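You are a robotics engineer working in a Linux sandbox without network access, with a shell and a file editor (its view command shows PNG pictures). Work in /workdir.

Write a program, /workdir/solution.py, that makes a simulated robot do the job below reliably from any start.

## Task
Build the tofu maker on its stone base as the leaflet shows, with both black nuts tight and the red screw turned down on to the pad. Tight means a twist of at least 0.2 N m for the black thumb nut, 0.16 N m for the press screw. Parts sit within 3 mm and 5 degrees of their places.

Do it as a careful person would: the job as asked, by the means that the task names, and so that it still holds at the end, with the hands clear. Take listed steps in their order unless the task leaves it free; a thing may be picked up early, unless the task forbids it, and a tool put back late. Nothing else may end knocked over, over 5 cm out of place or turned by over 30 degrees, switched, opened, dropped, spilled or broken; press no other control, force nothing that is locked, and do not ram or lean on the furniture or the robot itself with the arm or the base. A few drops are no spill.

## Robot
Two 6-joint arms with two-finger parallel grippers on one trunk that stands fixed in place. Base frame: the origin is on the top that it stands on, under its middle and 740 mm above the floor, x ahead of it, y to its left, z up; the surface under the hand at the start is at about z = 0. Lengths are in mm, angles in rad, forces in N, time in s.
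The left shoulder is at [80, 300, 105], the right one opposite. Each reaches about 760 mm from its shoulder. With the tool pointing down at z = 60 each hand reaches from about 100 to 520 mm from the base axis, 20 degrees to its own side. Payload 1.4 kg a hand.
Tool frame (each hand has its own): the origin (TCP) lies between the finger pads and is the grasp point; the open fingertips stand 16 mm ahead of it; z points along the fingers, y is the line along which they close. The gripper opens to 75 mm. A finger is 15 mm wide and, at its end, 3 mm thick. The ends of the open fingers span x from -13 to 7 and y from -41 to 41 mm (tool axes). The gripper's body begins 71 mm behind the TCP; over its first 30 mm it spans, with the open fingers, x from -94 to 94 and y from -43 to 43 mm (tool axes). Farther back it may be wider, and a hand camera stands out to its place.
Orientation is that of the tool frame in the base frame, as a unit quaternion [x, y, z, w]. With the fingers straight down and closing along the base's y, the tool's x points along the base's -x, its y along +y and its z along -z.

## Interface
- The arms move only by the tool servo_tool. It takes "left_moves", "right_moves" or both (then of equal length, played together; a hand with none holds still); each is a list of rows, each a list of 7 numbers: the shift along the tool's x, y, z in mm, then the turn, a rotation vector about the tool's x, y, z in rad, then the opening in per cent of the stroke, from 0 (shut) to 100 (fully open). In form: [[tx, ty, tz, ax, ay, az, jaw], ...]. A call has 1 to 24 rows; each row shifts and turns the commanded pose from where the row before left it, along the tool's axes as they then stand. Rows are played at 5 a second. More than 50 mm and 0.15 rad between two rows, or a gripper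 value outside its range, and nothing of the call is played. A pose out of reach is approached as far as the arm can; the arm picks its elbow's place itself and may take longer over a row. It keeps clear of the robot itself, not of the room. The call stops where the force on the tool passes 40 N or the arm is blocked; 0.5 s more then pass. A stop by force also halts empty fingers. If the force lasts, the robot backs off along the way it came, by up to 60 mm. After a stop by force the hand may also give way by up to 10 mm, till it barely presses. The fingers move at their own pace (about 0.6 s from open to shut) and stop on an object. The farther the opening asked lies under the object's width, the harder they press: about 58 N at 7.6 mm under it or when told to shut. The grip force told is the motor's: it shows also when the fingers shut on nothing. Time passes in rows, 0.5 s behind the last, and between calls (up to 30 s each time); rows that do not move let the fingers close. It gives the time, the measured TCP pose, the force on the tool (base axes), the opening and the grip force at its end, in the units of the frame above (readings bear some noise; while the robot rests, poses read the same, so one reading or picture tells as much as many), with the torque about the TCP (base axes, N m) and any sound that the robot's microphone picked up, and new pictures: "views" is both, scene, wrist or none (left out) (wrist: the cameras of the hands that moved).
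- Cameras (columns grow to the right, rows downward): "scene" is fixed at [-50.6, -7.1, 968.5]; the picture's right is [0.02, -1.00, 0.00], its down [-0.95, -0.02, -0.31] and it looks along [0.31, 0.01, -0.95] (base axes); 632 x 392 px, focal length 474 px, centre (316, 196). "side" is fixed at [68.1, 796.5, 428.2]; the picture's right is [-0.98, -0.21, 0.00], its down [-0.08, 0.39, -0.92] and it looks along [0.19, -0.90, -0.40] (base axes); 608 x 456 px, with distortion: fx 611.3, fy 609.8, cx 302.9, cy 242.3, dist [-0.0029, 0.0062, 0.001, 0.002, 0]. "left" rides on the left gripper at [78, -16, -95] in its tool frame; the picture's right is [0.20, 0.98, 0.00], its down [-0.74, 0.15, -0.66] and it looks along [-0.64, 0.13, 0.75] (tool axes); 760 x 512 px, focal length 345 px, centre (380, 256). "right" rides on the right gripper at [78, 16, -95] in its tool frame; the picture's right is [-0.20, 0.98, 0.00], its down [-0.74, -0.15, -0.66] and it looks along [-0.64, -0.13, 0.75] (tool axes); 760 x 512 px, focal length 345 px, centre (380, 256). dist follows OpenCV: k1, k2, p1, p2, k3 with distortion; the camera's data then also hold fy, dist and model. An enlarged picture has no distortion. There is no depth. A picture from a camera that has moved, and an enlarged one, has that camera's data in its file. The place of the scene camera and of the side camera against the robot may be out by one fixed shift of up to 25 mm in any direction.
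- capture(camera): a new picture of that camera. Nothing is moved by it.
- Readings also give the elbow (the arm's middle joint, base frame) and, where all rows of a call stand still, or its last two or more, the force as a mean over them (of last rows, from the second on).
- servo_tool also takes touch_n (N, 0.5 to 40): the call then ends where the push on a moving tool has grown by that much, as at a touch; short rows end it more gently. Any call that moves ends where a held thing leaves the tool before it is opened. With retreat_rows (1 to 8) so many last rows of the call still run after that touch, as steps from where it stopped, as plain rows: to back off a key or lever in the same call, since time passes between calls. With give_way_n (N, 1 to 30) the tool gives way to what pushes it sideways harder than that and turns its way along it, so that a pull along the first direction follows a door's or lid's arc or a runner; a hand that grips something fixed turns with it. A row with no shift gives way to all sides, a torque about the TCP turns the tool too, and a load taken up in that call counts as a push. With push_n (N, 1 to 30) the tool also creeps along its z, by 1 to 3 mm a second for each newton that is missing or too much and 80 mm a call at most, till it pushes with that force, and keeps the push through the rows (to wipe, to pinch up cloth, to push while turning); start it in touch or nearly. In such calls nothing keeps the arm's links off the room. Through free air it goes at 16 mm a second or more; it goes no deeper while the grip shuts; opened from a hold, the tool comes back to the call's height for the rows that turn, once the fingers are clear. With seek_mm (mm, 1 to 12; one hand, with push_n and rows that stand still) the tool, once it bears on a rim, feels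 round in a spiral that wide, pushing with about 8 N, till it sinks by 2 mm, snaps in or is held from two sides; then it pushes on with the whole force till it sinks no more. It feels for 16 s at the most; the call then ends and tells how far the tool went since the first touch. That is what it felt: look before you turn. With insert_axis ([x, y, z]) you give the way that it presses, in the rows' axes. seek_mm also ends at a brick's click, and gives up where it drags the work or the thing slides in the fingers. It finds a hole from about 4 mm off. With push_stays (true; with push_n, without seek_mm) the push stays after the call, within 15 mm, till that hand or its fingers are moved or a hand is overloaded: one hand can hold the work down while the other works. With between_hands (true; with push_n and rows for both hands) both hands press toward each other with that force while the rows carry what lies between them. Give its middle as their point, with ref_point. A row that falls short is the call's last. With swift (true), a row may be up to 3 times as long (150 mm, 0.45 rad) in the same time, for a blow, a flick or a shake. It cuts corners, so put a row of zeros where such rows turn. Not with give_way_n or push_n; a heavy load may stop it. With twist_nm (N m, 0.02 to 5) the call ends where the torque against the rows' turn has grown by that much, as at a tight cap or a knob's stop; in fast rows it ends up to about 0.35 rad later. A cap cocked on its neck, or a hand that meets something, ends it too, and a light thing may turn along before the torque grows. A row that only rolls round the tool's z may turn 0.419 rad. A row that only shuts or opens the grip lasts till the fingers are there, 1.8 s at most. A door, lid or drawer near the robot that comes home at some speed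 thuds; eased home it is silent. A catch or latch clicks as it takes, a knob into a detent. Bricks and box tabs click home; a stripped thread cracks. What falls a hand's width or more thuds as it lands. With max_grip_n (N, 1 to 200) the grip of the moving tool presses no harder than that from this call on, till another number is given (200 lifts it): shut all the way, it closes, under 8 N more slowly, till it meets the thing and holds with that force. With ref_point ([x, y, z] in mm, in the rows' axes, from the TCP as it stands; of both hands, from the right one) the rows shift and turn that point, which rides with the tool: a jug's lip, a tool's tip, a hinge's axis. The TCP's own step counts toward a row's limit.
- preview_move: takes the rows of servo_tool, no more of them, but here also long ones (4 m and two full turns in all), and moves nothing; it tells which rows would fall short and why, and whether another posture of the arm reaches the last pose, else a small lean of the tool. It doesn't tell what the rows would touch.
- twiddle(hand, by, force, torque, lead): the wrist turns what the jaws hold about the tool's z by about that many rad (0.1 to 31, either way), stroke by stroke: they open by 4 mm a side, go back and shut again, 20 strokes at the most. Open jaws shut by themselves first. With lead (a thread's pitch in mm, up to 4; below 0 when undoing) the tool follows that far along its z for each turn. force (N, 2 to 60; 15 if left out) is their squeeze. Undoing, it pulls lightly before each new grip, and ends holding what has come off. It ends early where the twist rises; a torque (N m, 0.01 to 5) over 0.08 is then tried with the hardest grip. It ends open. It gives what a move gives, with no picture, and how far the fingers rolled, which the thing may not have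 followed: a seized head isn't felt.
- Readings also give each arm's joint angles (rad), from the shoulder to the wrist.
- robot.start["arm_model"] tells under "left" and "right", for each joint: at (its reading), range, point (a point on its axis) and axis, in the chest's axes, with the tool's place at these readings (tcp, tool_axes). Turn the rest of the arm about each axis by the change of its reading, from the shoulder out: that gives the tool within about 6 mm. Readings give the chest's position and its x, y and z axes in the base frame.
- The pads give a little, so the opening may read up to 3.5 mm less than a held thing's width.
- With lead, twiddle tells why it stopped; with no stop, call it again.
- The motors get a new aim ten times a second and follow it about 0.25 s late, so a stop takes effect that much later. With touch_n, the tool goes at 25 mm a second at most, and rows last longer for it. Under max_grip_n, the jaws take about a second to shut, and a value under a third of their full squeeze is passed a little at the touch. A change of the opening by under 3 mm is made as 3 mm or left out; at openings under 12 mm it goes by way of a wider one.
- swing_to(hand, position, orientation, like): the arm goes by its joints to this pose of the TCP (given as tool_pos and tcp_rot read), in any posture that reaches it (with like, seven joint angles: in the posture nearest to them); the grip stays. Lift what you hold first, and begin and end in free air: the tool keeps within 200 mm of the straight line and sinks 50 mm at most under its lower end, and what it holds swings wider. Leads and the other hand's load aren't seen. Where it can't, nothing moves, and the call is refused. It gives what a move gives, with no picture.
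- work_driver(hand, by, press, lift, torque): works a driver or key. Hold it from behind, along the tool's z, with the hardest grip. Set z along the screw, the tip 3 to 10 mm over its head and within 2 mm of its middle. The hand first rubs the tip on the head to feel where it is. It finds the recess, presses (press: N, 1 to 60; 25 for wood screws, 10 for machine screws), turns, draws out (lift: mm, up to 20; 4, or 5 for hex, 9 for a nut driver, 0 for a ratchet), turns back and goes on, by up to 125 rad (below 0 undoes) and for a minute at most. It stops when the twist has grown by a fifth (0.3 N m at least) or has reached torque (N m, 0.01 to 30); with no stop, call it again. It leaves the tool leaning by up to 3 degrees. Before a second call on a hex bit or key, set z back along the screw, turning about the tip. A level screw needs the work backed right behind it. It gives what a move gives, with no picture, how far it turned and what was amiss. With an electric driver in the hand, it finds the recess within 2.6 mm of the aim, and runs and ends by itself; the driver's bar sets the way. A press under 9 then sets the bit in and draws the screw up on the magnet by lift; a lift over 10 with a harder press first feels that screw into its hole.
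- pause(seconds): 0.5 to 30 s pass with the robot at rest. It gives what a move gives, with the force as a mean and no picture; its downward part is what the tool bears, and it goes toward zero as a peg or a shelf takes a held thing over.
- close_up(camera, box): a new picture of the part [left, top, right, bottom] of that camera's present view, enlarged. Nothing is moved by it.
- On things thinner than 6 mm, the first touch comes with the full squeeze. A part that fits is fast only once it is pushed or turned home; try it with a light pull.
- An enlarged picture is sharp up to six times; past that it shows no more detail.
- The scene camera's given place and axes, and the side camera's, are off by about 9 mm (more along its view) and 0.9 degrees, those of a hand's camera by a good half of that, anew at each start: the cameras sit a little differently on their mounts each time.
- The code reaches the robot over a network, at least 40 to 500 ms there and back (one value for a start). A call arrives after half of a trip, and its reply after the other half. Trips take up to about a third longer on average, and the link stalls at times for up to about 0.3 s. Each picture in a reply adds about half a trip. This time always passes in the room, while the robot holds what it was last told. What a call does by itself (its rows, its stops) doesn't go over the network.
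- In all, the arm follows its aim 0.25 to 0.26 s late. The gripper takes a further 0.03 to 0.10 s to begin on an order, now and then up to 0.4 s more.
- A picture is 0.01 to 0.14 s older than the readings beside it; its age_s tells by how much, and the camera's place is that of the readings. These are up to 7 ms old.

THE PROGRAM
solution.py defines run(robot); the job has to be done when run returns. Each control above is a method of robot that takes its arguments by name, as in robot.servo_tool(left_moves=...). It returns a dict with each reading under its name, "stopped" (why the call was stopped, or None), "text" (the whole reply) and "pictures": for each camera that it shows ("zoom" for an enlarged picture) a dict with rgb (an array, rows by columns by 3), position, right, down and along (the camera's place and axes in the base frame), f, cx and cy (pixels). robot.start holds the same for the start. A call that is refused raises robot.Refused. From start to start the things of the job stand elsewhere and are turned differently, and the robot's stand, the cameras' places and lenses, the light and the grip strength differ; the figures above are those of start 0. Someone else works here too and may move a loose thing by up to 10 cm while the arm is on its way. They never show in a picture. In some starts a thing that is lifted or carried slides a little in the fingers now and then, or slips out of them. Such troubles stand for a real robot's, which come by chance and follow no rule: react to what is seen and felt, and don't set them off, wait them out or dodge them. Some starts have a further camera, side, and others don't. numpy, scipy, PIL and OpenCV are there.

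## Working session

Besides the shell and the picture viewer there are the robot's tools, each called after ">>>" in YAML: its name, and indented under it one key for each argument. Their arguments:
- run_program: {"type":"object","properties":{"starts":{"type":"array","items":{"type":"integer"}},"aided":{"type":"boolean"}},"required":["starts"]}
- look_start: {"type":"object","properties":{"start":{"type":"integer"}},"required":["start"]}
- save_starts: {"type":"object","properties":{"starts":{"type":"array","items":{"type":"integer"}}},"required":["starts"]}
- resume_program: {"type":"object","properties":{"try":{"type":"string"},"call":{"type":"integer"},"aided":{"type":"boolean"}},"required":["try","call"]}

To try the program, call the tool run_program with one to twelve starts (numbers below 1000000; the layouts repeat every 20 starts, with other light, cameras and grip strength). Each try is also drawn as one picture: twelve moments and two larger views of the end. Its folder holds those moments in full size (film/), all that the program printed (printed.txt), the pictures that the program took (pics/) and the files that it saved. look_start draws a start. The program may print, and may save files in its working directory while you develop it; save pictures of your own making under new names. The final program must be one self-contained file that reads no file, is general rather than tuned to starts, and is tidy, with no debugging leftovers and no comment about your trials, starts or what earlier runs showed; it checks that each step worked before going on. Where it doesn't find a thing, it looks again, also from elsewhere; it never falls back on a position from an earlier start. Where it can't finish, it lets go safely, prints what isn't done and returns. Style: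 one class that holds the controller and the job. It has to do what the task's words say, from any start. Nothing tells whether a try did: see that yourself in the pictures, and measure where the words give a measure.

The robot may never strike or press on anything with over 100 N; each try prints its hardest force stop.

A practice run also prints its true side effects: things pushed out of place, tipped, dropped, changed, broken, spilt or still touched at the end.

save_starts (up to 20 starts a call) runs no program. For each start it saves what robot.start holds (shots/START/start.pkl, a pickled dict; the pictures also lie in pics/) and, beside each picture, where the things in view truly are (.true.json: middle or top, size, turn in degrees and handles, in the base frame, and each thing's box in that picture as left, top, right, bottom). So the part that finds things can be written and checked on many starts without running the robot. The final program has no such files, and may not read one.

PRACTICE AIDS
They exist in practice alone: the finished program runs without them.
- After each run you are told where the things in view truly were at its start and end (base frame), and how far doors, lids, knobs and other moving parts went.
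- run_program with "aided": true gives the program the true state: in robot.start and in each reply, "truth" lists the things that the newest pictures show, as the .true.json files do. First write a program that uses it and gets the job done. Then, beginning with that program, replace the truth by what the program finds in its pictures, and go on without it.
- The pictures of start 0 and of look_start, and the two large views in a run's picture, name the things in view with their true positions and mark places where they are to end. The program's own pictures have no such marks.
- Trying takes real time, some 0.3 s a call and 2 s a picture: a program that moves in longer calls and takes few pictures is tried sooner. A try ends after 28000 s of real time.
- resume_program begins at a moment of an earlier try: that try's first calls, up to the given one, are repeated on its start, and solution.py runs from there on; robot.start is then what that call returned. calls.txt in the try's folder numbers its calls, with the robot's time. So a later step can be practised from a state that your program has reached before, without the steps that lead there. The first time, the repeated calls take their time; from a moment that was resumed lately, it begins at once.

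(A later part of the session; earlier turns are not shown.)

>>> run_program:
  starts: [308,309,310,311,312,313,314,315]

```text
start 308: the program ran to its end; ended at 1732 s after 607 calls; force stops 0; side effects: none; picture: runs/045_start308/film.png
truly, at the start (base frame, mm): tofu maker base middle [332.0, 145.0, 88.0], turned -97.0 degrees; drain plate middle [187.0, -85.0, 6.0], turned -72.0 degrees; long mould wall middle [367.0, -253.0, 40.0], turned 3.0 degrees; short mould wall middle [363.0, -165.0, 40.0], turned 3.0 degrees; long mould wall middle [369.0, -297.0, 40.0], turned 3.0 degrees; short mould wall middle [365.0, -209.0, 40.0], turned 3.0 degrees; pressing board middle [194.0, 75.0, 20.0], turned -100.0 degrees; pressure pad middle [90.0, 27.0, 8.0], turned -67.0 degrees; cross beam middle [447.0, 130.0, 10.0], turned -90.0 degrees; black thumb nut middle [321.0, -47.0, 8.0], turned -72.0 degrees; black thumb nut middle [380.0, -84.0, 8.0], turned -56.0 degrees; press screw middle [402.0, 341.0, 41.0], turned -83.0 degrees; screw stand middle [402.0, 341.0, 16.0], turned -83.0 degrees; drying rack middle [366.0, -231.0, 10.0], turned 3.0 degrees; green leaf glass middle [305.0, 460.0, 38.0], turned -90.0 degrees; amber tea flask middle [210.0, 460.0, 33.0], turned -90.0 degrees
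truly, at the end (base frame, mm): tofu maker base middle [332.0, 145.0, 88.0], turned -97.0 degrees; drain plate middle [332.0, 146.0, 38.0], turned -97.0 degrees; long mould wall middle [294.0, 150.0, 62.0], turned -97.0 degrees; short mould wall middle [339.0, 207.0, 62.0], turned -7.0 degrees; long mould wall middle [368.0, 141.0, 62.0], turned 83.0 degrees; short mould wall middle [324.0, 85.0, 62.0], turned -7.0 degrees; pressing board middle [332.0, 145.0, 100.0], turned 83.0 degrees; pressure pad middle [332.0, 144.0, 120.0], turned 110.0 degrees; cross beam middle [332.0, 146.0, 152.0], turned -97.0 degrees; black thumb nut middle [344.0, 252.0, 170.0], turned -48.0 degrees; black thumb nut middle [319.0, 38.0, 170.0], turned -31.0 degrees; press screw middle [332.0, 146.0, 163.0], turned -45.0 degrees; green leaf glass middle [305.0, 460.0, 38.0], turned -90.0 degrees; amber tea flask middle [210.0, 460.0, 33.0], turned -90.0 degrees; screw stand middle [401.0, 340.0, 16.0], turned -84.0 degrees; drying rack middle [366.0, -232.0, 10.0], turned 3.0 degrees
the left arm finds no clear way; trying again
The tofu maker is built.

start 309: the program ran to its end; ended at 1492 s after 615 calls; force stops 0; side effects: none; picture: runs/045_start309/film.png
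truly, at the start (base frame, mm): tofu maker base middle [338.0, 152.0, 88.0], turned -92.0 degrees; drain plate middle [282.0, -81.0, 6.0], turned -93.0 degrees; long mould wall middle [239.0, -274.0, 40.0], turned -2.0 degrees; short mould wall middle [242.0, -186.0, 40.0], turned -2.0 degrees; long mould wall middle [237.0, -318.0, 40.0], turned -2.0 degrees; short mould wall middle [241.0, -230.0, 40.0], turned -2.0 degrees; pressing board middle [181.0, 135.0, 20.0], turned -115.0 degrees; pressure pad middle [214.0, -44.0, 8.0], turned -57.0 degrees; cross beam middle [450.0, 112.0, 10.0], turned -91.0 degrees; black thumb nut middle [420.0, -72.0, 8.0], turned -83.0 degrees; black thumb nut middle [359.0, -55.0, 8.0], turned -69.0 degrees; press screw middle [292.0, 348.0, 41.0], turned -118.0 degrees; screw stand middle [292.0, 348.0, 16.0], turned -118.0 degrees; drying rack middle [240.0, -252.0, 10.0], turned -2.0 degrees; green leaf glass middle [305.0, 460.0, 38.0], turned -90.0 degrees; amber tea flask middle [210.0, 460.0, 33.0], turned -90.0 degrees
truly, at the end (base frame, mm): tofu maker base middle [337.0, 152.0, 88.0], turned -92.0 degrees; drain plate middle [337.0, 152.0, 38.0], turned -92.0 degrees; long mould wall middle [300.0, 153.0, 62.0], turned 88.0 degrees; short mould wall middle [339.0, 212.0, 62.0], turned 178.0 degrees; long mould wall middle [374.0, 150.0, 62.0], turned 88.0 degrees; short mould wall middle [334.0, 91.0, 62.0], turned 178.0 degrees; pressing board middle [337.0, 151.0, 100.0], turned -92.0 degrees; pressure pad middle [337.0, 151.0, 120.0], turned -2.0 degrees; cross beam middle [337.0, 152.0, 152.0], turned -92.0 degrees; black thumb nut middle [334.0, 44.0, 170.0], turned -49.0 degrees; black thumb nut middle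 [341.0, 260.0, 170.0], turned -9.0 degrees; press screw middle [337.0, 152.0, 163.0], turned -43.0 degrees; screw stand middle [291.0, 348.0, 16.0], turned -117.0 degrees; green leaf glass middle [305.0, 460.0, 38.0], turned -90.0 degrees; amber tea flask middle [210.0, 460.0, 33.0], turned -90.0 degrees; drying rack middle [240.0, -252.0, 10.0], turned -2.0 degrees
The tofu maker is built.

start 310: the program ran to its end; ended at 1506 s after 616 calls; force stops 0; side effects: none; picture: runs/045_start310/film.png
truly, at the start (base frame, mm): tofu maker base middle [349.0, 130.0, 88.0], turned -90.0 degrees; drain plate middle [224.0, -18.0, 6.0], turned -90.0 degrees; long mould wall middle [316.0, -269.0, 40.0], turned 5.0 degrees; short mould wall middle [307.0, -182.0, 40.0], turned 5.0 degrees; long mould wall middle [320.0, -313.0, 40.0], turned 5.0 degrees; short mould wall middle [311.0, -226.0, 40.0], turned 5.0 degrees; pressing board middle [216.0, 187.0, 20.0], turned -84.0 degrees; pressure pad middle [160.0, -8.0, 8.0], turned -70.0 degrees; cross beam middle [447.0, 130.0, 10.0], turned -90.0 degrees; black thumb nut middle [439.0, -38.0, 8.0], turned -86.0 degrees; black thumb nut middle [293.0, -69.0, 8.0], turned -81.0 degrees; press screw middle [329.0, 346.0, 41.0], turned -76.0 degrees; screw stand middle [329.0, 346.0, 16.0], turned -76.0 degrees; drying rack middle [313.0, -248.0, 10.0], turned 5.0 degrees; green leaf glass middle [305.0, 460.0, 38.0], turned -90.0 degrees; amber tea flask middle [210.0, 460.0, 33.0], turned -90.0 degrees
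truly, at the end (base frame, mm): tofu maker base middle [348.0, 130.0, 88.0], turned -90.0 degrees; drain plate middle [348.0, 130.0, 38.0], turned -90.0 degrees; long mould wall middle [311.0, 131.0, 62.0], turned 90.0 degrees; short mould wall middle [348.0, 192.0, 62.0], turned 179.0 degrees; long mould wall middle [385.0, 130.0, 62.0], turned 90.0 degrees; short mould wall middle [348.0, 70.0, 62.0], turned 180.0 degrees; pressing board middle [348.0, 131.0, 100.0], turned -90.0 degrees; pressure pad middle [348.0, 131.0, 120.0], turned -92.0 degrees; cross beam middle [348.0, 130.0, 152.0], turned -90.0 degrees; black thumb nut middle [349.0, 238.0, 170.0], turned -78.0 degrees; black thumb nut middle [348.0, 22.0, 170.0], turned -46.0 degrees; press screw middle [348.0, 130.0, 163.0], turned -45.0 degrees; screw stand middle [327.0, 346.0, 16.0], turned -76.0 degrees; green leaf glass middle [305.0, 460.0, 38.0], turned -90.0 degrees; amber tea flask middle [210.0, 460.0, 33.0], turned -90.0 degrees; drying rack middle [313.0, -248.0, 10.0], turned 5.0 degrees
The tofu maker is built.

start 311: the program ran to its end; ended at 1415 s after 584 calls; force stops 0; side effects: none; picture: runs/045_start311/film.png
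truly, at the start (base frame, mm): tofu maker base middle [339.0, 149.0, 88.0], turned -89.0 degrees; drain plate middle [301.0, -72.0, 6.0], turned -82.0 degrees; long mould wall middle [279.0, -270.0, 40.0], turned 12.0 degrees; short mould wall middle [261.0, -184.0, 40.0], turned 12.0 degrees; long mould wall middle [288.0, -313.0, 40.0], turned 12.0 degrees; short mould wall middle [270.0, -227.0, 40.0], turned 12.0 degrees; pressing board middle [166.0, 137.0, 20.0], turned -115.0 degrees; pressure pad middle [154.0, -35.0, 8.0], turned -121.0 degrees; cross beam middle [448.0, 153.0, 10.0], turned -88.0 degrees; black thumb nut middle [449.0, -19.0, 8.0], turned -80.0 degrees; black thumb nut middle [404.0, -91.0, 8.0], turned -82.0 degrees; press screw middle [240.0, 328.0, 41.0], turned -83.0 degrees; drying rack middle [275.0, -249.0, 10.0], turned 12.0 degrees; screw stand middle [239.0, 328.0, 16.0], turned -83.0 degrees; green leaf glass middle [305.0, 460.0, 38.0], turned -90.0 degrees; amber tea flask middle [210.0, 460.0, 33.0], turned -90.0 degrees
truly, at the end (base frame, mm): tofu maker base middle [339.0, 149.0, 88.0], turned -89.0 degrees; drain plate middle [339.0, 149.0, 38.0], turned -89.0 degrees; long mould wall middle [301.0, 149.0, 62.0], turned 91.0 degrees; short mould wall middle [338.0, 211.0, 62.0], turned -179.0 degrees; long mould wall middle [375.0, 150.0, 62.0], turned 91.0 degrees; short mould wall middle [340.0, 89.0, 62.0], turned -180.0 degrees; pressing board middle [339.0, 150.0, 100.0], turned -89.0 degrees; pressure pad middle [339.0, 151.0, 120.0], turned -132.0 degrees; cross beam middle [338.0, 149.0, 152.0], turned -89.0 degrees; black thumb nut middle [337.0, 257.0, 170.0], turned -34.0 degrees; black thumb nut middle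 [341.0, 41.0, 170.0], turned -37.0 degrees; press screw middle [338.0, 149.0, 163.0], turned -103.0 degrees; green leaf glass middle [305.0, 460.0, 38.0], turned -90.0 degrees; screw stand middle [238.0, 328.0, 16.0], turned -83.0 degrees; amber tea flask middle [210.0, 460.0, 33.0], turned -90.0 degrees; drying rack middle [275.0, -249.0, 10.0], turned 12.0 degrees
The tofu maker is built.

start 312: the program ran to its end; ended at 783 s after 340 calls; force stops 0; side effects: none; picture: runs/045_start312/film.png
truly, at the start (base frame, mm): tofu maker base middle [336.0, 150.0, 88.0], turned -93.0 degrees; drain plate middle [280.0, -64.0, 6.0], turned -93.0 degrees; long mould wall middle [276.0, -262.0, 40.0], turned 4.0 degrees; short mould wall middle [270.0, -174.0, 40.0], turned 4.0 degrees; long mould wall middle [278.0, -306.0, 40.0], turned 4.0 degrees; short mould wall middle [273.0, -218.0, 40.0], turned 4.0 degrees; pressing board middle [189.0, 175.0, 20.0], turned -103.0 degrees; pressure pad middle [202.0, -107.0, 8.0], turned -92.0 degrees; cross beam middle [447.0, 130.0, 10.0], turned -90.0 degrees; black thumb nut middle [363.0, -57.0, 8.0], turned -64.0 degrees; black thumb nut middle [411.0, -91.0, 8.0], turned -90.0 degrees; press screw middle [164.0, 298.0, 41.0], turned -93.0 degrees; drying rack middle [274.0, -240.0, 10.0], turned 4.0 degrees; green leaf glass middle [305.0, 460.0, 38.0], turned -90.0 degrees; screw stand middle [164.0, 298.0, 16.0], turned -93.0 degrees; amber tea flask middle [210.0, 460.0, 33.0], turned -90.0 degrees
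truly, at the end (base frame, mm): tofu maker base middle [336.0, 150.0, 88.0], turned -93.0 degrees; drain plate middle [336.0, 151.0, 38.0], turned -94.0 degrees; long mould wall middle [299.0, 153.0, 62.0], turned -93.0 degrees; short mould wall middle [339.0, 212.0, 62.0], turned 176.0 degrees; long mould wall middle [373.0, 148.0, 62.0], turned 87.0 degrees; short mould wall middle [333.0, 90.0, 62.0], turned 176.0 degrees; pressing board middle [337.0, 150.0, 100.0], turned -93.0 degrees; pressure pad middle [220.0, -62.0, 8.0], turned 48.0 degrees; cross beam middle [447.0, 130.0, 10.0], turned -90.0 degrees; black thumb nut middle [363.0, -57.0, 8.0], turned -64.0 degrees; black thumb nut middle [411.0, -91.0, 8.0], turned -90.0 degrees; press screw middle [164.0, 298.0, 41.0], turned -93.0 degrees; green leaf glass middle [305.0, 460.0, 38.0], turned -90.0 degrees; amber tea flask middle [210.0, 460.0, 33.0], turned -90.0 degrees; screw stand middle [164.0, 298.0, 16.0], turned -93.0 degrees; drying rack middle [274.0, -240.0, 10.0], turned 4.0 degrees
the short wall does not sit in its place; trying again
the pad slipped out of the left hand; trying again
no hand can get at the pad; trying again
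no hand can get at the pad; trying again
no hand can get at the pad; trying again
no hand can get at the pad; trying again
no hand can get at the pad; trying again
no hand can get at the pad; trying again
Not done (no hand can get at the pad): beam, screw, nut, nut, pad.

start 313: the program ran to its end; ended at 1632 s after 668 calls; force stops 0; side effects: none; picture: runs/045_start313/film.png
truly, at the start (base frame, mm): tofu maker base middle [341.0, 151.0, 88.0], turned -88.0 degrees; drain plate middle [289.0, -79.0, 6.0], turned -73.0 degrees; long mould wall middle [263.0, -266.0, 40.0], turned -2.0 degrees; short mould wall middle [266.0, -178.0, 40.0], turned -2.0 degrees; long mould wall middle [261.0, -310.0, 40.0], turned -2.0 degrees; short mould wall middle [264.0, -222.0, 40.0], turned -2.0 degrees; pressing board middle [165.0, 113.0, 20.0], turned -118.0 degrees; pressure pad middle [197.0, -28.0, 8.0], turned -67.0 degrees; cross beam middle [451.0, 73.0, 10.0], turned -91.0 degrees; black thumb nut middle [367.0, -32.0, 8.0], turned -107.0 degrees; black thumb nut middle [405.0, -139.0, 8.0], turned -69.0 degrees; press screw middle [380.0, 359.0, 41.0], turned -108.0 degrees; screw stand middle [380.0, 359.0, 16.0], turned -108.0 degrees; drying rack middle [263.0, -244.0, 10.0], turned -2.0 degrees; green leaf glass middle [305.0, 460.0, 38.0], turned -90.0 degrees; amber tea flask middle [210.0, 460.0, 33.0], turned -90.0 degrees
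truly, at the end (base frame, mm): tofu maker base middle [341.0, 151.0, 88.0], turned -88.0 degrees; drain plate middle [340.0, 150.0, 38.0], turned 92.0 degrees; long mould wall middle [304.0, 149.0, 62.0], turned 92.0 degrees; short mould wall middle [338.0, 211.0, 62.0], turned -178.0 degrees; long mould wall middle [377.0, 151.0, 62.0], turned 92.0 degrees; short mould wall middle [342.0, 89.0, 62.0], turned -178.0 degrees; pressing board middle [341.0, 150.0, 100.0], turned -88.0 degrees; pressure pad middle [342.0, 150.0, 120.0], turned -97.0 degrees; cross beam middle [340.0, 150.0, 152.0], turned -88.0 degrees; black thumb nut middle [337.0, 259.0, 170.0], turned -87.0 degrees; black thumb nut middle [345.0, 43.0, 170.0], turned -40.0 degrees; press screw middle [340.0, 150.0, 163.0], turned -103.0 degrees; green leaf glass middle [305.0, 460.0, 38.0], turned -90.0 degrees; screw stand middle [379.0, 358.0, 16.0], turned -108.0 degrees; amber tea flask middle [210.0, 460.0, 33.0], turned -90.0 degrees; drying rack middle [263.0, -244.0, 10.0], turned -2.0 degrees
The tofu maker is built.

start 314: the program ran to its end; ended at 1534 s after 616 calls; force stops 0; side effects: none; picture: runs/045_start314/film.png
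truly, at the start (base frame, mm): tofu maker base middle [349.0, 138.0, 88.0], turned -89.0 degrees; drain plate middle [277.0, -87.0, 6.0], turned -78.0 degrees; long mould wall middle [227.0, -272.0, 40.0], turned 1.0 degrees; short mould wall middle [225.0, -184.0, 40.0], turned 1.0 degrees; long mould wall middle [228.0, -316.0, 40.0], turned 1.0 degrees; short mould wall middle [226.0, -228.0, 40.0], turned 1.0 degrees; pressing board middle [218.0, 100.0, 20.0], turned -76.0 degrees; pressure pad middle [172.0, -87.0, 8.0], turned -97.0 degrees; cross beam middle [470.0, 136.0, 10.0], turned -96.0 degrees; black thumb nut middle [424.0, -79.0, 8.0], turned -117.0 degrees; black thumb nut middle [364.0, -28.0, 8.0], turned -96.0 degrees; press screw middle [196.0, 247.0, 41.0], turned -86.0 degrees; green leaf glass middle [305.0, 460.0, 38.0], turned -90.0 degrees; drying rack middle [227.0, -250.0, 10.0], turned 1.0 degrees; screw stand middle [196.0, 247.0, 16.0], turned -86.0 degrees; amber tea flask middle [210.0, 460.0, 33.0], turned -90.0 degrees
truly, at the end (base frame, mm): tofu maker base middle [349.0, 138.0, 88.0], turned -89.0 degrees; drain plate middle [349.0, 137.0, 38.0], turned -89.0 degrees; long mould wall middle [311.0, 137.0, 62.0], turned -89.0 degrees; short mould wall middle [347.0, 199.0, 62.0], turned -179.0 degrees; long mould wall middle [385.0, 138.0, 62.0], turned -89.0 degrees; short mould wall middle [350.0, 77.0, 62.0], turned -179.0 degrees; pressing board middle [348.0, 139.0, 100.0], turned -89.0 degrees; pressure pad middle [347.0, 139.0, 120.0], turned -112.0 degrees; cross beam middle [348.0, 139.0, 152.0], turned -89.0 degrees; black thumb nut middle [350.0, 30.0, 170.0], turned -94.0 degrees; black thumb nut middle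 [347.0, 246.0, 170.0], turned 47.0 degrees; press screw middle [348.0, 139.0, 163.0], turned -95.0 degrees; green leaf glass middle [305.0, 460.0, 38.0], turned -90.0 degrees; amber tea flask middle [210.0, 460.0, 33.0], turned -90.0 degrees; drying rack middle [227.0, -250.0, 10.0], turned 1.0 degrees; screw stand middle [195.0, 249.0, 16.0], turned -86.0 degrees
the plate is not seen where it was; trying again
The tofu maker is built.

start 315: the program ran to its end; ended at 1658 s after 635 calls; force stops 0; side effects: none; picture: runs/045_start315/film.png
truly, at the start (base frame, mm): tofu maker base middle [334.0, 137.0, 88.0], turned -95.0 degrees; drain plate middle [233.0, -82.0, 6.0], turned -91.0 degrees; long mould wall middle [263.0, -274.0, 40.0], turned -3.0 degrees; short mould wall middle [268.0, -186.0, 40.0], turned -3.0 degrees; long mould wall middle [261.0, -318.0, 40.0], turned -3.0 degrees; short mould wall middle [265.0, -230.0, 40.0], turned -3.0 degrees; pressing board middle [159.0, 93.0, 20.0], turned -78.0 degrees; pressure pad middle [159.0, -104.0, 8.0], turned -98.0 degrees; cross beam middle [454.0, 113.0, 10.0], turned -85.0 degrees; black thumb nut middle [421.0, -50.0, 8.0], turned -82.0 degrees; black thumb nut middle [371.0, -46.0, 8.0], turned -90.0 degrees; press screw middle [358.0, 326.0, 41.0], turned -114.0 degrees; screw stand middle [358.0, 326.0, 16.0], turned -114.0 degrees; drying rack middle [264.0, -252.0, 10.0], turned -3.0 degrees; green leaf glass middle [305.0, 460.0, 38.0], turned -90.0 degrees; amber tea flask middle [210.0, 460.0, 33.0], turned -90.0 degrees
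truly, at the end (base frame, mm): tofu maker base middle [334.0, 137.0, 88.0], turned -95.0 degrees; drain plate middle [333.0, 137.0, 38.0], turned -95.0 degrees; long mould wall middle [296.0, 140.0, 62.0], turned -95.0 degrees; short mould wall middle [338.0, 198.0, 62.0], turned 175.0 degrees; long mould wall middle [370.0, 133.0, 62.0], turned 85.0 degrees; short mould wall middle [327.0, 76.0, 62.0], turned 175.0 degrees; pressing board middle [333.0, 137.0, 100.0], turned 85.0 degrees; pressure pad middle [333.0, 137.0, 120.0], turned -45.0 degrees; cross beam middle [333.0, 136.0, 152.0], turned -95.0 degrees; black thumb nut middle [324.0, 29.0, 170.0], turned -2.0 degrees; black thumb nut middle [344.0, 245.0, 170.0], turned -91.0 degrees; press screw middle [333.0, 136.0, 163.0], turned -45.0 degrees; green leaf glass middle [305.0, 460.0, 38.0], turned -90.0 degrees; screw stand middle [356.0, 326.0, 16.0], turned -114.0 degrees; amber tea flask middle [210.0, 460.0, 33.0], turned -90.0 degrees; drying rack middle [264.0, -252.0, 10.0], turned -3.0 degrees
the nut is not seen where it was; trying again
The tofu maker is built.
```

```bash
cd /workdir && cat runs/045_start312/printed.txt && tail -70 runs/045_start312/calls.txt && ls runs/045_start312/pics | tail -30; wc -l src/*.py
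```

```text
the short wall does not sit in its place; trying again
the pad slipped out of the left hand; trying again
no hand can get at the pad; trying again
no hand can get at the pad; trying again
no hand can get at the pad; trying again
no hand can get at the pad; trying again
no hand can get at the pad; trying again
no hand can get at the pad; trying again
Not done (no hand can get at the pad): beam, screw, nut, nut, pad.
271 583.7 s servo_tool
272 584.7 s servo_tool
273 585.7 s servo_tool
274 586.7 s servo_tool
275 587.7 s servo_tool
276 588.7 s servo_tool
277 589.6 s servo_tool
278 590.4 s servo_tool
279 593.3 s servo_tool
280 594.3 s servo_tool
281 595.7 s servo_tool
282 597.5 s servo_tool
283 599.7 s servo_tool
284 601.9 s servo_tool
285 603.7 s servo_tool
286 608.8 s servo_tool
287 610.4 s servo_tool
288 612.7 s servo_tool
289 614.8 s servo_tool
290 616.5 s servo_tool
291 618.5 s servo_tool
292 621.0 s servo_tool
293 623.4 s servo_tool
294 624.4 s servo_tool
295 628.0 s servo_tool
296 629.9 s servo_tool
297 631.3 s servo_tool
298 632.4 s servo_tool
299 633.3 s servo_tool
300 634.1 s servo_tool
301 635.5 s servo_tool
302 636.9 s servo_tool
303 638.7 s servo_tool
304 640.0 s servo_tool
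305 642.8 s servo_tool
306 647.2 s servo_tool
307 650.0 s servo_tool
308 652.3 s servo_tool
309 654.3 s servo_tool
310 656.2 s servo_tool
311 657.8 s servo_tool
312 659.8 s servo_tool
313 662.2 s servo_tool
314 666.6 s servo_tool
315 666.7 s close_up
316 666.8 s close_up
317 666.9 s close_up
318 667.0 s close_up
319 673.2 s servo_tool
320 675.2 s servo_tool
321 680.6 s servo_tool
322 686.0 s servo_tool
323 691.1 s servo_tool
324 694.4 s servo_tool
325 703.3 s servo_tool
326 707.6 s servo_tool
327 709.6 s servo_tool
328 714.2 s servo_tool
329 721.5 s servo_tool
330 726.1 s servo_tool
331 733.3 s servo_tool
332 737.9 s servo_tool
333 745.0 s servo_tool
334 749.6 s servo_tool
335 756.8 s servo_tool
336 761.4 s servo_tool
337 768.6 s servo_tool
338 773.3 s servo_tool
339 778.2 s servo_tool
340 783.2 s servo_tool
366_left.json
366_left.png
367_left.json
367_left.png
370_right.json
370_right.png
374_left.json
374_left.png
375_left.json
375_left.png
376_left.json
376_left.png
377_left.json
377_left.png
378_left.json
378_left.png
379_left.json
379_left.png
380_left.json
380_left.png
382_left.json
382_left.png
383_left.json
383_left.png
384_left.json
384_left.png
385_left.json
385_left.png
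386_left.json
386_left.png
     6 src/a_doc.py
   105 src/a_math.py
   135 src/b_shape.py
   149 src/c_parts.py
   242 src/d_fit.py
   246 src/e_arm.py
   248 src/f_find.py
   460 src/g_core.py
   295 src/h_find.py
   338 src/i_handle.py
   139 src/j_turn.py
   104 src/k_job.py
     4 src/z_run.py
  2471 total
```

View /workdir/runs/045_start312/film.png

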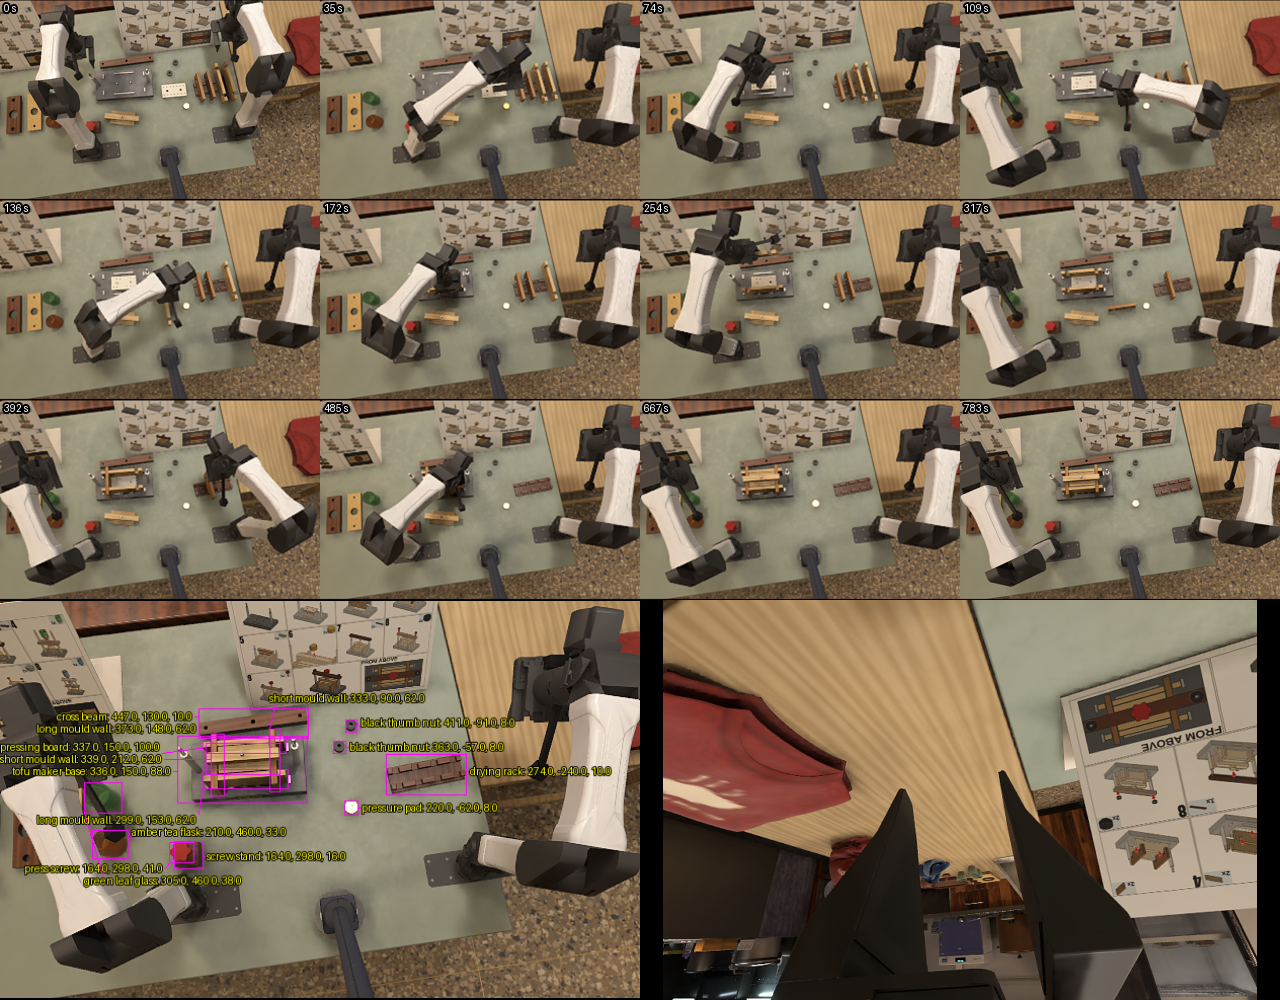

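```bash
cd /workdir && cat src/c_parts.py src/h_find.py
```

```text
# ---------------------------------------------------------------- the kit and the gripper
# Each part's frame lies in the middle of its underside, x along its length.

SLAB_TOP, POST_X, SHOULDER, POST_TOP = 32.0, 108.0, 142.0, 176.0
LONG_WALL_Y, SHORT_WALL_X, WALL_HEIGHT = 37.0, 61.0, 60.0


def base_shape():
    s = new_shape()
    add_box(s, (0, 0, 0), (250, 130, SLAB_TOP), 3.0, 0.7)
    for side in (-1, 1):
        add_turned(s, (side * POST_X, 0, 0), [(7.5, SLAB_TOP), (7.5, SHOULDER)])
        add_turned(s, (side * POST_X, 0, 0), [(4, SHOULDER), (4, POST_TOP - 1), (3, POST_TOP)])
        add_turned(s, (side * 30, 0, SLAB_TOP), [(4, 0), (4, 7.5), (2.5, 9)])
        add_box(s, (0, side * 46.8, SLAB_TOP), (90, 5.5, 8), 1.3, 0.6)
        for end in (-1, 1):
            add_box(s, (end * 89, side * LONG_WALL_Y, SLAB_TOP), (5.5, 20, 8), 1.3, 0.6)
    return finished(s)


def plate_shape():
    s = new_shape()
    add_box(s, (0, 0, 0), (108, 60, 12), 0.6)
    for side in (-1, 1):
        add_hole(s, (side * 30, 0, 12), 4.8)
        for k in range(-3, 4):
            add_hole(s, (k * 15, side * 18, 12), 1.8)
    return finished(s)


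def wall_shape(length, notch_x, notches_up):
    end, inner, outer, top, floor = length / 2, notch_x - 6.5, notch_x + 6.5, WALL_HEIGHT, 29.5
    half = [(end, 0), (end, top), (outer, top), (outer, floor), (inner, floor), (inner, top)]
    ring = half + [(-x, z) for x, z in half[::-1]]
    blocks = [(-end, end, 0, floor), (-inner, inner, floor, top), (outer, end, floor, top), (-end, -outer, floor, top)]
    if not notches_up:
        ring = [(x, top - z) for x, z in ring[::-1]]
        blocks = [(a, b, top - high, top - low) for a, b, low, high in blocks]
    s = new_shape()
    add_prism(s, ring, (X, Z, Y), (-6, 6), 0.6)
    for a, b, low, high in blocks:
        add_solid(s, box_corners((a, -6, low), (b, 6, high)))
    return finished(s)


def board_shape():
    s = new_shape()
    add_box(s, (0, 0, 0), (107, 59, 12), 2.0)
    add_box(s, (0, 0, 12), (148, 22, 20), 2.0)
    add_turned(s, (0, 0, 32), [(4, 0), (4, 6.5), (2.5, 8)])
    return finished(s)


def pad_shape():
    s = new_shape()
    add_turned(s, (0, 0, 0), [(14, 0), (14, 14.5), (12.5, 16)])
    add_hole(s, (0, 0, 0), 4.5, -1, 2.0)
    return finished(s)


def beam_shape():
    s = new_shape()
    add_box(s, (0, 0, 0), (246, 30, 20))
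    for x, size in ((-POST_X, 4.6), (0, 5.3), (POST_X, 4.6)):
        add_hole(s, (x, 0, 20), size, weight=2.0)
    return finished(s)


def nut_shape():
    s = new_shape()
    add_turned(s, (0, 0, 0), [(8, 0), (8, 5)], weight=0.5)
    add_turned(s, (0, 0, 0), [(12.75, 5), (12.75, 16)])
    add_hole(s, (0, 0, 16), 4.25)
    add_hole(s, (0, 0, 0), 4.25, -1)
    return finished(s)


def screw_shape():
    s = new_shape()
    add_turned(s, (0, 0, 0), [(4.7, 0), (4.7, 52)], weight=0.7)
    angles = (np.arange(48) + 0.5) * np.pi / 24
    size, rate = 19.25 + 2.6 * np.cos(6 * angles), -15.6 * np.sin(6 * angles)
    out = np.c_[np.cos(angles), np.sin(angles), np.zeros(48)]
    tangent = unit(out * rate[:, None] + cross(Z, out) * size[:, None])
    for height, face, radius in ((52, -Z, 0.5), (70, Z, 1.0)):
        add_pieces(s, out * size[:, None] + Z * height, tangent, cross(tangent, Z), face, 2.9, radius, CONVEX, 1.0)
    for lobe in range(6):
        axes = turn(Z * lobe * np.pi / 3)
        for side in (X, -X):
            add_line(s, axes @ (17.6, 0, 52), axes @ (17.6, 0, 69), side, side, 4.25, TUBE)
        lump = [(0, -8), (0, 8), (14, -8), (14, 8), (21.5, -1.5), (21.5, 1.5)]
        add_solid(s, [axes @ (x, y, z) for x, y in lump for z in (52, 70)])
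    return finished(s)


def hull_shape(*hulls):
    s = new_shape()
    for corners in hulls:
        add_solid(s, corners)
    return finished(s)


def finger_shape(side):
    """A finger with its pad in the plane y = 0."""
    s = new_shape()
    flip = np.array([1, side, 1])
    tip_in, tip_out, tip_back = (5.7, 0, 14.9), (5.7, 2.8, 14.9), (-6.9, 0, 14.9)
    knee, root_out, root_in, heel = (5.9, 7.5, -12.1), (5.8, 19.8, -41.1), (12.4, 2.8, -41.1), (-46.5, 1.8, -31.1)
    for start, end, faces in ((tip_in, root_in, (X, -Y)), (tip_out, knee, (X, Y)), (knee, root_out, (X, Y)),
                              (tip_in, tip_out, (X, Z)), (tip_in, tip_back, (-Y, Z)), (tip_back, heel, (-Y, Z - X))):
        start, end = flip * start, flip * end
        along = unit(end - start)
        add_line(s, start, end, *(flip * face - along * (flip * face @ along) for face in faces))
    levels = [(16, -7, 7, 0, 3), (-11, -29, 8, 0, 7.5), (-34, -52, 10, 1, 18), (-53, -94, 12, 1, 27),
              (-71, -94, 14, 1, 33)]
    for pair in zip(levels, levels[1:]):
        add_solid(s, [flip * (x, y, z) for z, back, front, inner, outer in pair
                      for x in (back, front) for y in (inner, outer)])
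    return finished(s)


def palm_shape():
    angles = np.arange(8) * np.pi / 4
    motor = [(-44 + 34 * np.cos(a), 34 * np.sin(a), z) for a in angles for z in (-90, -200)]
    return hull_shape(box_corners((-94, -43, -92), (7, 43, -71)), box_corners((-90, -17, -112), (-70, 17, -90)), motor)


def lens_shape(side):
    """The hand camera on its stalk; side is the sign of its y."""
    axes = np.array([[-0.203 * side, 0.979, 0], [-0.738, -0.153 * side, -0.657], [-0.643, -0.133 * side, 0.754]])
    cube = box_corners((-12, -12, -25), (12, 12, 0)) @ axes + (78, 16 * side, -95)
    stalk = np.vstack([box_corners((-6, -6, -6), (6, 6, 6)) + end for end in ((-15, 0, -135), (80, 17 * side, -112))])
    return hull_shape(cube, stalk)


FINGERS = {side: finger_shape(side) for side in (1, -1)}
PALM = palm_shape()
LENSES = {"left": lens_shape(-1), "right": lens_shape(1)}
HEELS = [(-94, -43, -53), (-94, 43, -53)]
HAND_CORNERS = np.vstack([HEELS] + [shape.skin[ConvexHull(shape.skin).vertices] for shape in (PALM, *LENSES.values())])
SHAPES = {"base": base_shape(), "plate": plate_shape(), "board": board_shape(), "pad": pad_shape(),
          "long wall": wall_shape(170, SHORT_WALL_X, True), "short wall": wall_shape(120, LONG_WALL_Y, False),
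          "beam": beam_shape(), "nut": nut_shape(), "screw": screw_shape()}

# What a part that stands raised at the start stands in: a stretch of the rack, or the screw's stand at any turn.
RACK = hull_shape(box_corners((-32, -22, 0), (32, 22, 20)))
STAND = hull_shape([(34 * np.cos(a), 34 * np.sin(a), z) for a in np.arange(12) * np.pi / 6 for z in (0, 32)])
HOLDERS = {"long wall": RACK, "short wall": RACK, "screw": STAND}

    # ------------------------------------------------------------ finding and checking

    def missing(self):
        kinds = list(KIT)
        for thing in self.things:
            kinds.remove(thing.kind)
        return kinds

    def forget(self, thing):
        self.things = [other for other in self.things if other is not thing]
        self.lost.append(thing)

    def scene_view(self):
        """The scene camera's whole view, put together from four enlarged pictures."""
        high, wide = (size // 2 for size in self.scene_size)
        tiles = [[self.robot.close_up(camera="scene", box=[x, y, x + wide, y + high])["pictures"]["zoom"]
                  for x in (0, wide)] for y in (0, high)]
        whole = np.vstack([np.hstack([tile["rgb"] for tile in row]) for row in tiles])
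        return self.view_of(dict(tiles[0][0], rgb=whole), self.scene)

    def buried(self, shape, place):
        """The share of a shape that would lie within the known things."""
        inside = [(apply(inverse(world(thing)) @ place, shape.inner) @ planes[:, :3].T + planes[:, 3]).max(1) < -0.7
                  for thing in self.things for planes in thing.shape.solids]
        return np.any(inside, axis=0).mean()

    def overlaps(self, kind, place):
        """Tells whether a part at a place would stand in or on a known thing."""
        shape, sunk = SHAPES[kind], shifted(place, -Z * 3)
        return self.buried(shape, place) > 0.1 or any(distance_between(other.shape, other.local, shape, sunk, 0) < -1.5
                                                      for other in self.things if other.parent is None)

    def best_guess(self, view, table, kind, guesses):
        """The guess that fits a view best as a part of a kind, if any is good enough."""
        body, best = new_frame(None, None, SHAPES[kind], 0.5), (0, None)
        for guess in itertools.islice((guess for guess in guesses if not self.overlaps(kind, guess)), 7):
            trial = self.trial_fit([view], body, guess, spread(3, 3, 2, 0.5, 0.5, 3), 6)
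            colour, bare = top_colour(view, table, trial.place, kind)
            merit = trial.share + 0.3 * colour + 0.2 * bare
            log("   guess", kind, trial.place[:3, 3], "%.2f %.0f %.2f %.2f" % (trial.share, trial.amount, colour, bare))
            if trial.share > 0.48 and trial.amount > 5 and colour > 0.45 and merit > max(best[0], 0.8):
                best = (merit, best[1]) if self.overlaps(kind, trial.place) else (merit, trial.place)
        return best[1]

    def discover(self, view):
        """Looks in a view for the parts that are missing, and takes those found into the belief."""
        table, count = table_tint(view), len(self.things)
        for kind in dict.fromkeys(self.missing()) if table is not None else []:
            foot, unsure, tilt = (7, 4, 1.2) if kind in HOLDERS else (0, 0.1, 0.05)
            guesses = top_guesses(view, table, kind, foot, *(SURROUNDINGS if kind == "base" else WORKSPACE))
            while kind in self.missing():
                place = self.best_guess(view, table, kind, guesses)
                if place is None:
                    break
                self.add_thing(kind, levelled(place, foot), spread(30, 30, unsure, tilt, tilt, 6))
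        if len(self.things) > count:
            self.observe([view], 3)
            self.things = self.things[:count] + [thing for thing in self.things[count:] if thing.share >= SEEN]

    def viewpoints(self, arm, place, earlier):
        """Poses from which a hand's camera sees a place from aslant, each with a cost. That is higher from afar, along
        the place's axes, and from the side of an earlier view."""
        target = place[:3, 3]
        out, used = target - arm.linkage.point[0], [unit(world(view.frame)[:3, 3] - target) for view in earlier]
        veers = np.arange(-75, 76, 15) * DEG
        for veer, lean, side, up in itertools.product(veers, (12, 22, 32), (0, -0.5, 0.5), (0.25, 0.1, 0.4)):
            tool = hand_pose((0, 0, 0), np.arctan2(out[1], out[0]) + veer, lean * DEG)
            camera = tool @ arm.camera.local
            back = camera[:3, :3] @ -unit((side, -up, 1))
            square = abs(wrap(yaw_of(tool) - yaw_of(place) - 45 * DEG, 90 * DEG))
            cost = (abs(veer) + 1.5 * square + lean / 200 + 2 * abs(side) + 0.2 * abs(up - 0.25)
                    + sum(5 * max(0.9 - np.linalg.norm(back - way), 0) for way in used))
            for distance in range(200, 401, 20):
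                goal = shifted(tool, target + back * distance - camera[:3, 3])
                if goal[2, 3] > self.floor() + 25:
                    yield cost + distance / 60 + 3 * ((arm is self.left) != (target[1] > -100)), arm, goal

    def view_from_aslant(self, place, earlier=()):
        """Looks at a place, if it can be with the hand on its side of the table; gives the view."""
        options = [option for arm in self.arms for option in self.viewpoints(arm, place, earlier)]
        for _, arm, goal in sorted(options, key=lambda option: option[0]):
            angles = angles_for(arm, goal, None, 5 * DEG)
            if angles is not None and self.clearance(arm, angles, STROKE, None, None, 18, self.floor()) >= 18:
                self.travel(arm, goal, 45)
                return arm.view
        raise Trouble("no hand can get a view of a place")

    def reaches(self, seat):
        """Tells whether the left hand could hold a nut on a seat."""
        place = self.facing(self.left, seat, 0, 0)
        return any(angles_for(self.left, place @ grip) is not None for _, grip in HOLDS["nut"].grips)

    def search(self):
        """Looks from more and more places till all parts are found."""
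        for arm in self.arms:
            self.park(arm)
        self.first_scene = self.scene_view()
        self.discover(self.first_scene)
        self.first_scene = frozen(self.first_scene)
        for spot in self.draws.permutation(LOOKOUTS):
            if self.named("base") and not all(self.reaches(self.nut_place(end)) for end in (1, -1)):
                raise Trouble("the base stands beyond the hands' reach")
            if not self.missing():
                break
            view = self.view_from_aslant(flat_pose(*spot, 20, self.draws.uniform(0, np.pi / 2)))
            self.discover(self.scene_view())
            self.discover(view)
        if self.missing():
            raise Trouble("not found: " + ", ".join(self.missing()))

    def refit(self, views, thing, fall):
        """The best fit of a thing in views, anywhere near its last place or up to so far under it."""
        top = thing.local
        starts = [shifted(top, -Z * depth) for depth in np.linspace(0, fall, int(abs(fall) / 5) + 1)]
        trials = [self.trial_fit(views, thing, start, spread(2, 2, 2, 1.5, 1.5, 2), 6) for start in starts]
        if max(trial.share for trial in trials) < 0.68:
            for start in starts[::-2]:
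                thing.local = start
                wide = spread(8, 8, 3, 4, 3, 6)
                for step in likely_steps(views[-1], [thing], self.things, [thing], wide, self.draws, 3):
                    trials.append(self.trial_fit(views, thing, nudged(start, step), spread(3, 3, 3, 3, 3, 3), 5))
        thing.local = top
        best = max(trials, key=lambda trial: np.sqrt(trial.amount) * (trial.share - 0.35))
        log("INSPECT", thing.kind, "%.2f %.0f" % (best.share, best.amount), d6(gap(top, best.place)), [round(float(t.share), 2) for t in trials])
        return best

    def settled(self, views, thing, free):
        """A fit as good as the free one with the thing level at a height that it may rest at, or None."""
        for start in (levelled(free.place, height) for height in thing.levels):
            miss = gap(start, free.place)
            if abs(miss[2]) < 4.5 and np.linalg.norm(miss[3:]) < 6 * DEG:
                trial = self.trial_fit(views, thing, start, LEVEL, 6)
                log("  level", "%.2f" % trial.share, d6(miss))
                if trial.share > free.share - 0.04:
                    return trial
        return None

    def inspect(self, thing):
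        """Looks at a thing that was let go, fell or was not seen, and fits it afresh; gives the view that shows it.
        Forgets the thing if it is not there."""
        thing.fall = thing.fall or 0
        fall, views = min(thing.fall, thing.local[2, 3]), []
        while len(views) < 3:
            view = self.view_from_aslant(shifted(thing.local @ pose(thing.shape.ball[0] * 0.7), -Z * fall / 2), views)
            views.append(frozen(view))
            free = self.refit(views, thing, fall)
            level = self.settled(views, thing, free)
            best = level or free
            if best.share > (FOUND - 0.04 if len(views) > 1 else FOUND + 0.06 if level else 1):
                thing.placed = thing.placed and self.sits(best.place, thing.kind, thing.local, 4)
                self.relocate(thing, best.place, LEVEL if level else spread(2, 2, 1, 1, 1, 2))
                thing.fall, thing.misses, thing.checked = None, 0, True
                self.observe([view], 3)
                return view
        if thing.placed and support(look_for(views, [thing], self.things, 3))[0] > 0.3:
            thing.fall, thing.misses = None, 0
        else:
            self.forget(thing)
        return None

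    def known(self):
        return [(thing.kind, world(thing)) for thing in self.things]

    def marked(self, view, kind):
        """A view kept as it is now, with its evidence for a part of a kind."""
        view = frozen(view)
        view.evidence = colour_evidence(view, kind, self.known())
        return view

    def scene_evidence(self, kind, changes_only):
        """The scene camera's view with its evidence for a part of a kind, maybe only where the scene has changed."""
        for arm in self.arms:
            self.park(arm)
        scene = self.marked(self.scene_view(), kind)
        if changes_only:
            once = covered(scene, [(SHAPES[kind], place) for other, place in self.first_known if other == kind])
            stale = unchanged(scene, self.first_scene) & ~once
            taken = covered(scene, [(thing.shape, thing.local) for thing in self.things])
            scene.evidence[stale] = np.where(taken, 0, -0.5)[stale]
        scene.evidence[covered(scene, [(limbs_of(arm), np.eye(4)) for arm in self.arms])] = 0
        return scene

    def hunt(self, views, sharp, thing, region, hints):
        """Fits of a part, however it lies, to the colours in views and to the edges in the sharp ones; the best first.
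        Where it has stood, where it was to go and what lay under it are tried as well as the hints."""
        def tried(start):
            trial = self.trial_fit(sharp, thing, start, spread(3, 3, 3, 6, 6, 6), 8)
            trial.colour = colour_score(views, thing.shape, trial.place[None])[0]
            trial.buried = self.buried(thing.shape, trial.place)
            trial.merit = np.sqrt(trial.amount * max(trial.colour + 0.1, 0)) * max(trial.share - 0.3, 0.02)
            trial.merit *= np.exp(-5 * trial.buried)
            log("   hunt", trial.place[:3, 3], trial.place[:3, 2], "%.2f %.0f %.2f %.2f" % (trial.share, trial.amount, trial.colour, trial.buried))
            return trial

        starts = likely_poses(views, thing.shape, region, self.draws, 12 if thing.shape.ball[1] > 30 else 24)
        starts += hints + thing.seats + [levelled(thing.local, height) for height in set(thing.levels)]
        trials = sorted(map(tried, starts), key=lambda trial: -trial.merit)
        trials += [tried(flipped(thing.shape, trial.place)) for trial in trials[:3]]
        return sorted(trials, key=lambda trial: -trial.merit)

    def follow_lead(self, scene, thing, lead):
        """Looks from three sides for a lost part that may lie at a pose or near it; gives its fit, or None."""
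        views, hints, best = [], [lead], None
        for reach in (130, 40, 30):
            spot = apply(hints[0], thing.shape.ball[0])
            try:
                views.append(self.marked(self.view_from_aslant(pose(spot), views), thing.kind))
            except Trouble:
                break
            if len(views) == 2 and np.hypot(*(spot - thing.local[:3, 3])[:2]) < 100:
                hints.append(self.refit(views, thing, thing.local[2, 3]).place)
            region = spot[:2] + np.array([[-1], [1]]) * (thing.shape.ball[1] + reach)
            best, *others = self.hunt([scene] + views, views, thing, region, hints)
            log("LEAD", len(views), best.place[:3, 3], best.place[:3, 2], "%.2f %.0f %.2f" % (best.share, best.amount, best.colour))
            if best.colour < (0.2 if best.share < 0.35 else 0.05 if best.share < 0.65 else -0.05):
                return None
            hints = [trial.place for trial in [best] + others[:3]]
        if len(views) < 2 or best.share < FOUND - 0.04 or best.amount < 0.4 * thing.shape.ball[1] or best.buried > 0.25:
            return None
        if thing.kind in ("plate", "beam") and best.place[2, 2] < 0:
            best.place = flipped(thing.shape, best.place)
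        return self.settled(views, thing, best) or best

    def leads(self, scene, thing):
        """Poses to look at for a lost part: where the scene camera shows its like, where it was last, then all over."""
        table, middle = table_tint(scene), thing.shape.ball[0]
        guesses = [] if table is None else top_guesses(scene, table, thing.kind, 0, *WORKSPACE)
        upright, leads = self.best_guess(scene, table, thing.kind, guesses), []
        for trial in self.hunt([scene], [scene], thing, WORKSPACE, [] if upright is None else [upright]):
            if trial.colour > 0.05 and all(np.linalg.norm(apply(trial.place - lead, middle)) > 60 for lead in leads):
                leads.append(trial.place)
        spots = [thing.local[:2, 3], *sorted(LOOKOUTS, key=lambda spot: np.linalg.norm(spot - thing.local[:2, 3]))]
        return leads[:3] + [flat_pose(*spot, 10) for spot in spots]

    def recover(self, thing):
        """Finds a part that fell or was moved: first where the scene has changed, then anywhere."""
        for changes_only in (True, False):
            scene = self.scene_evidence(thing.kind, changes_only)
            for lead in self.leads(scene, thing)[:None if changes_only else 3]:
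                best = self.follow_lead(scene, thing, lead)
                if best:
                    self.relocate(thing, best.place, spread(2, 2, 1, 1, 1, 2))
                    thing.fall, thing.misses, thing.checked, thing.placed = None, 0, True, False
                    self.lost = [other for other in self.lost if other is not thing]
                    self.things.append(thing)
                    return
        raise Trouble("the %s is not found" % thing.kind)

    def confirm(self, thing, share):
        """Makes sure that the newest picture shows a thing where it is believed to be."""
        if thing.share < share:
            thing.fall = 0
            raise Trouble("the %s is not seen where it was" % thing.kind)

    def mark_surroundings(self):
        """Notes what raised parts stand in, and fences off the table beyond the kit, where other things stand."""
        for thing in self.things:
            place = levelled(thing.local, 0)
            known = any(np.linalg.norm(holder.local[:3, 3] - place[:3, 3]) < 15 for holder in self.holders)
            if thing.kind in HOLDERS and 3 < thing.local[2, 3] < 16 and thing.local[2, 2] > 0.99 and not known:
                self.holders.append(new_frame(place, None, HOLDERS[thing.kind]))
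        first, now = (np.vstack([apply(place, SHAPES[kind].skin) for kind, place in known]).max(0)
                      for known in (self.first_known, self.known()))
        far, side, _ = np.maximum(first, now - (10, 25, 0))
        front = [(far + x, y, z) for x, z in ((22, 0), (300, 0), (170, 265), (300, 265)) for y in (-400, 700)]
        flank = box_corners((120, side + 40, 0), (far, side + 200, 75))
        self.fences = [new_frame(np.eye(4), None, hull_shape(front, flank))]

    def doubtful(self):
        """The things that were let go, and those that the pictures keep missing unless later parts hold them."""
        latest = [kind for kind, _ in self.steps() if self.named(kind, True)][-1:]
        return [thing for thing in self.things
                if thing.fall is not None or thing.misses >= 3 and (thing.kind in latest or not thing.placed)]

    def take_stock(self):
        """Frees the hands, and makes sure of every part whose place is in doubt, or comes into doubt on the way."""
        for arm in self.arms:
            if arm.held:
                self.put_back(arm)
        for _ in range(2):
            for thing in self.doubtful():
                self.inspect(thing)
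            while self.lost:
                self.recover(self.lost[0])
        self.mark_surroundings()

    def survey(self):
        """Finds the kit, and learns from it how far off each arm's readings are."""
        self.search()
        self.view_from_aslant(self.on_base(0, 0, 50))
        walls = self.named("long wall") + self.named("short wall")
        middle = np.mean([wall.local[:3, 3] for wall in walls], axis=0) + Z * 30
        self.view_from_aslant(pose(middle, walls[0].local[:3, :3]))
        self.first_known = self.known()
```

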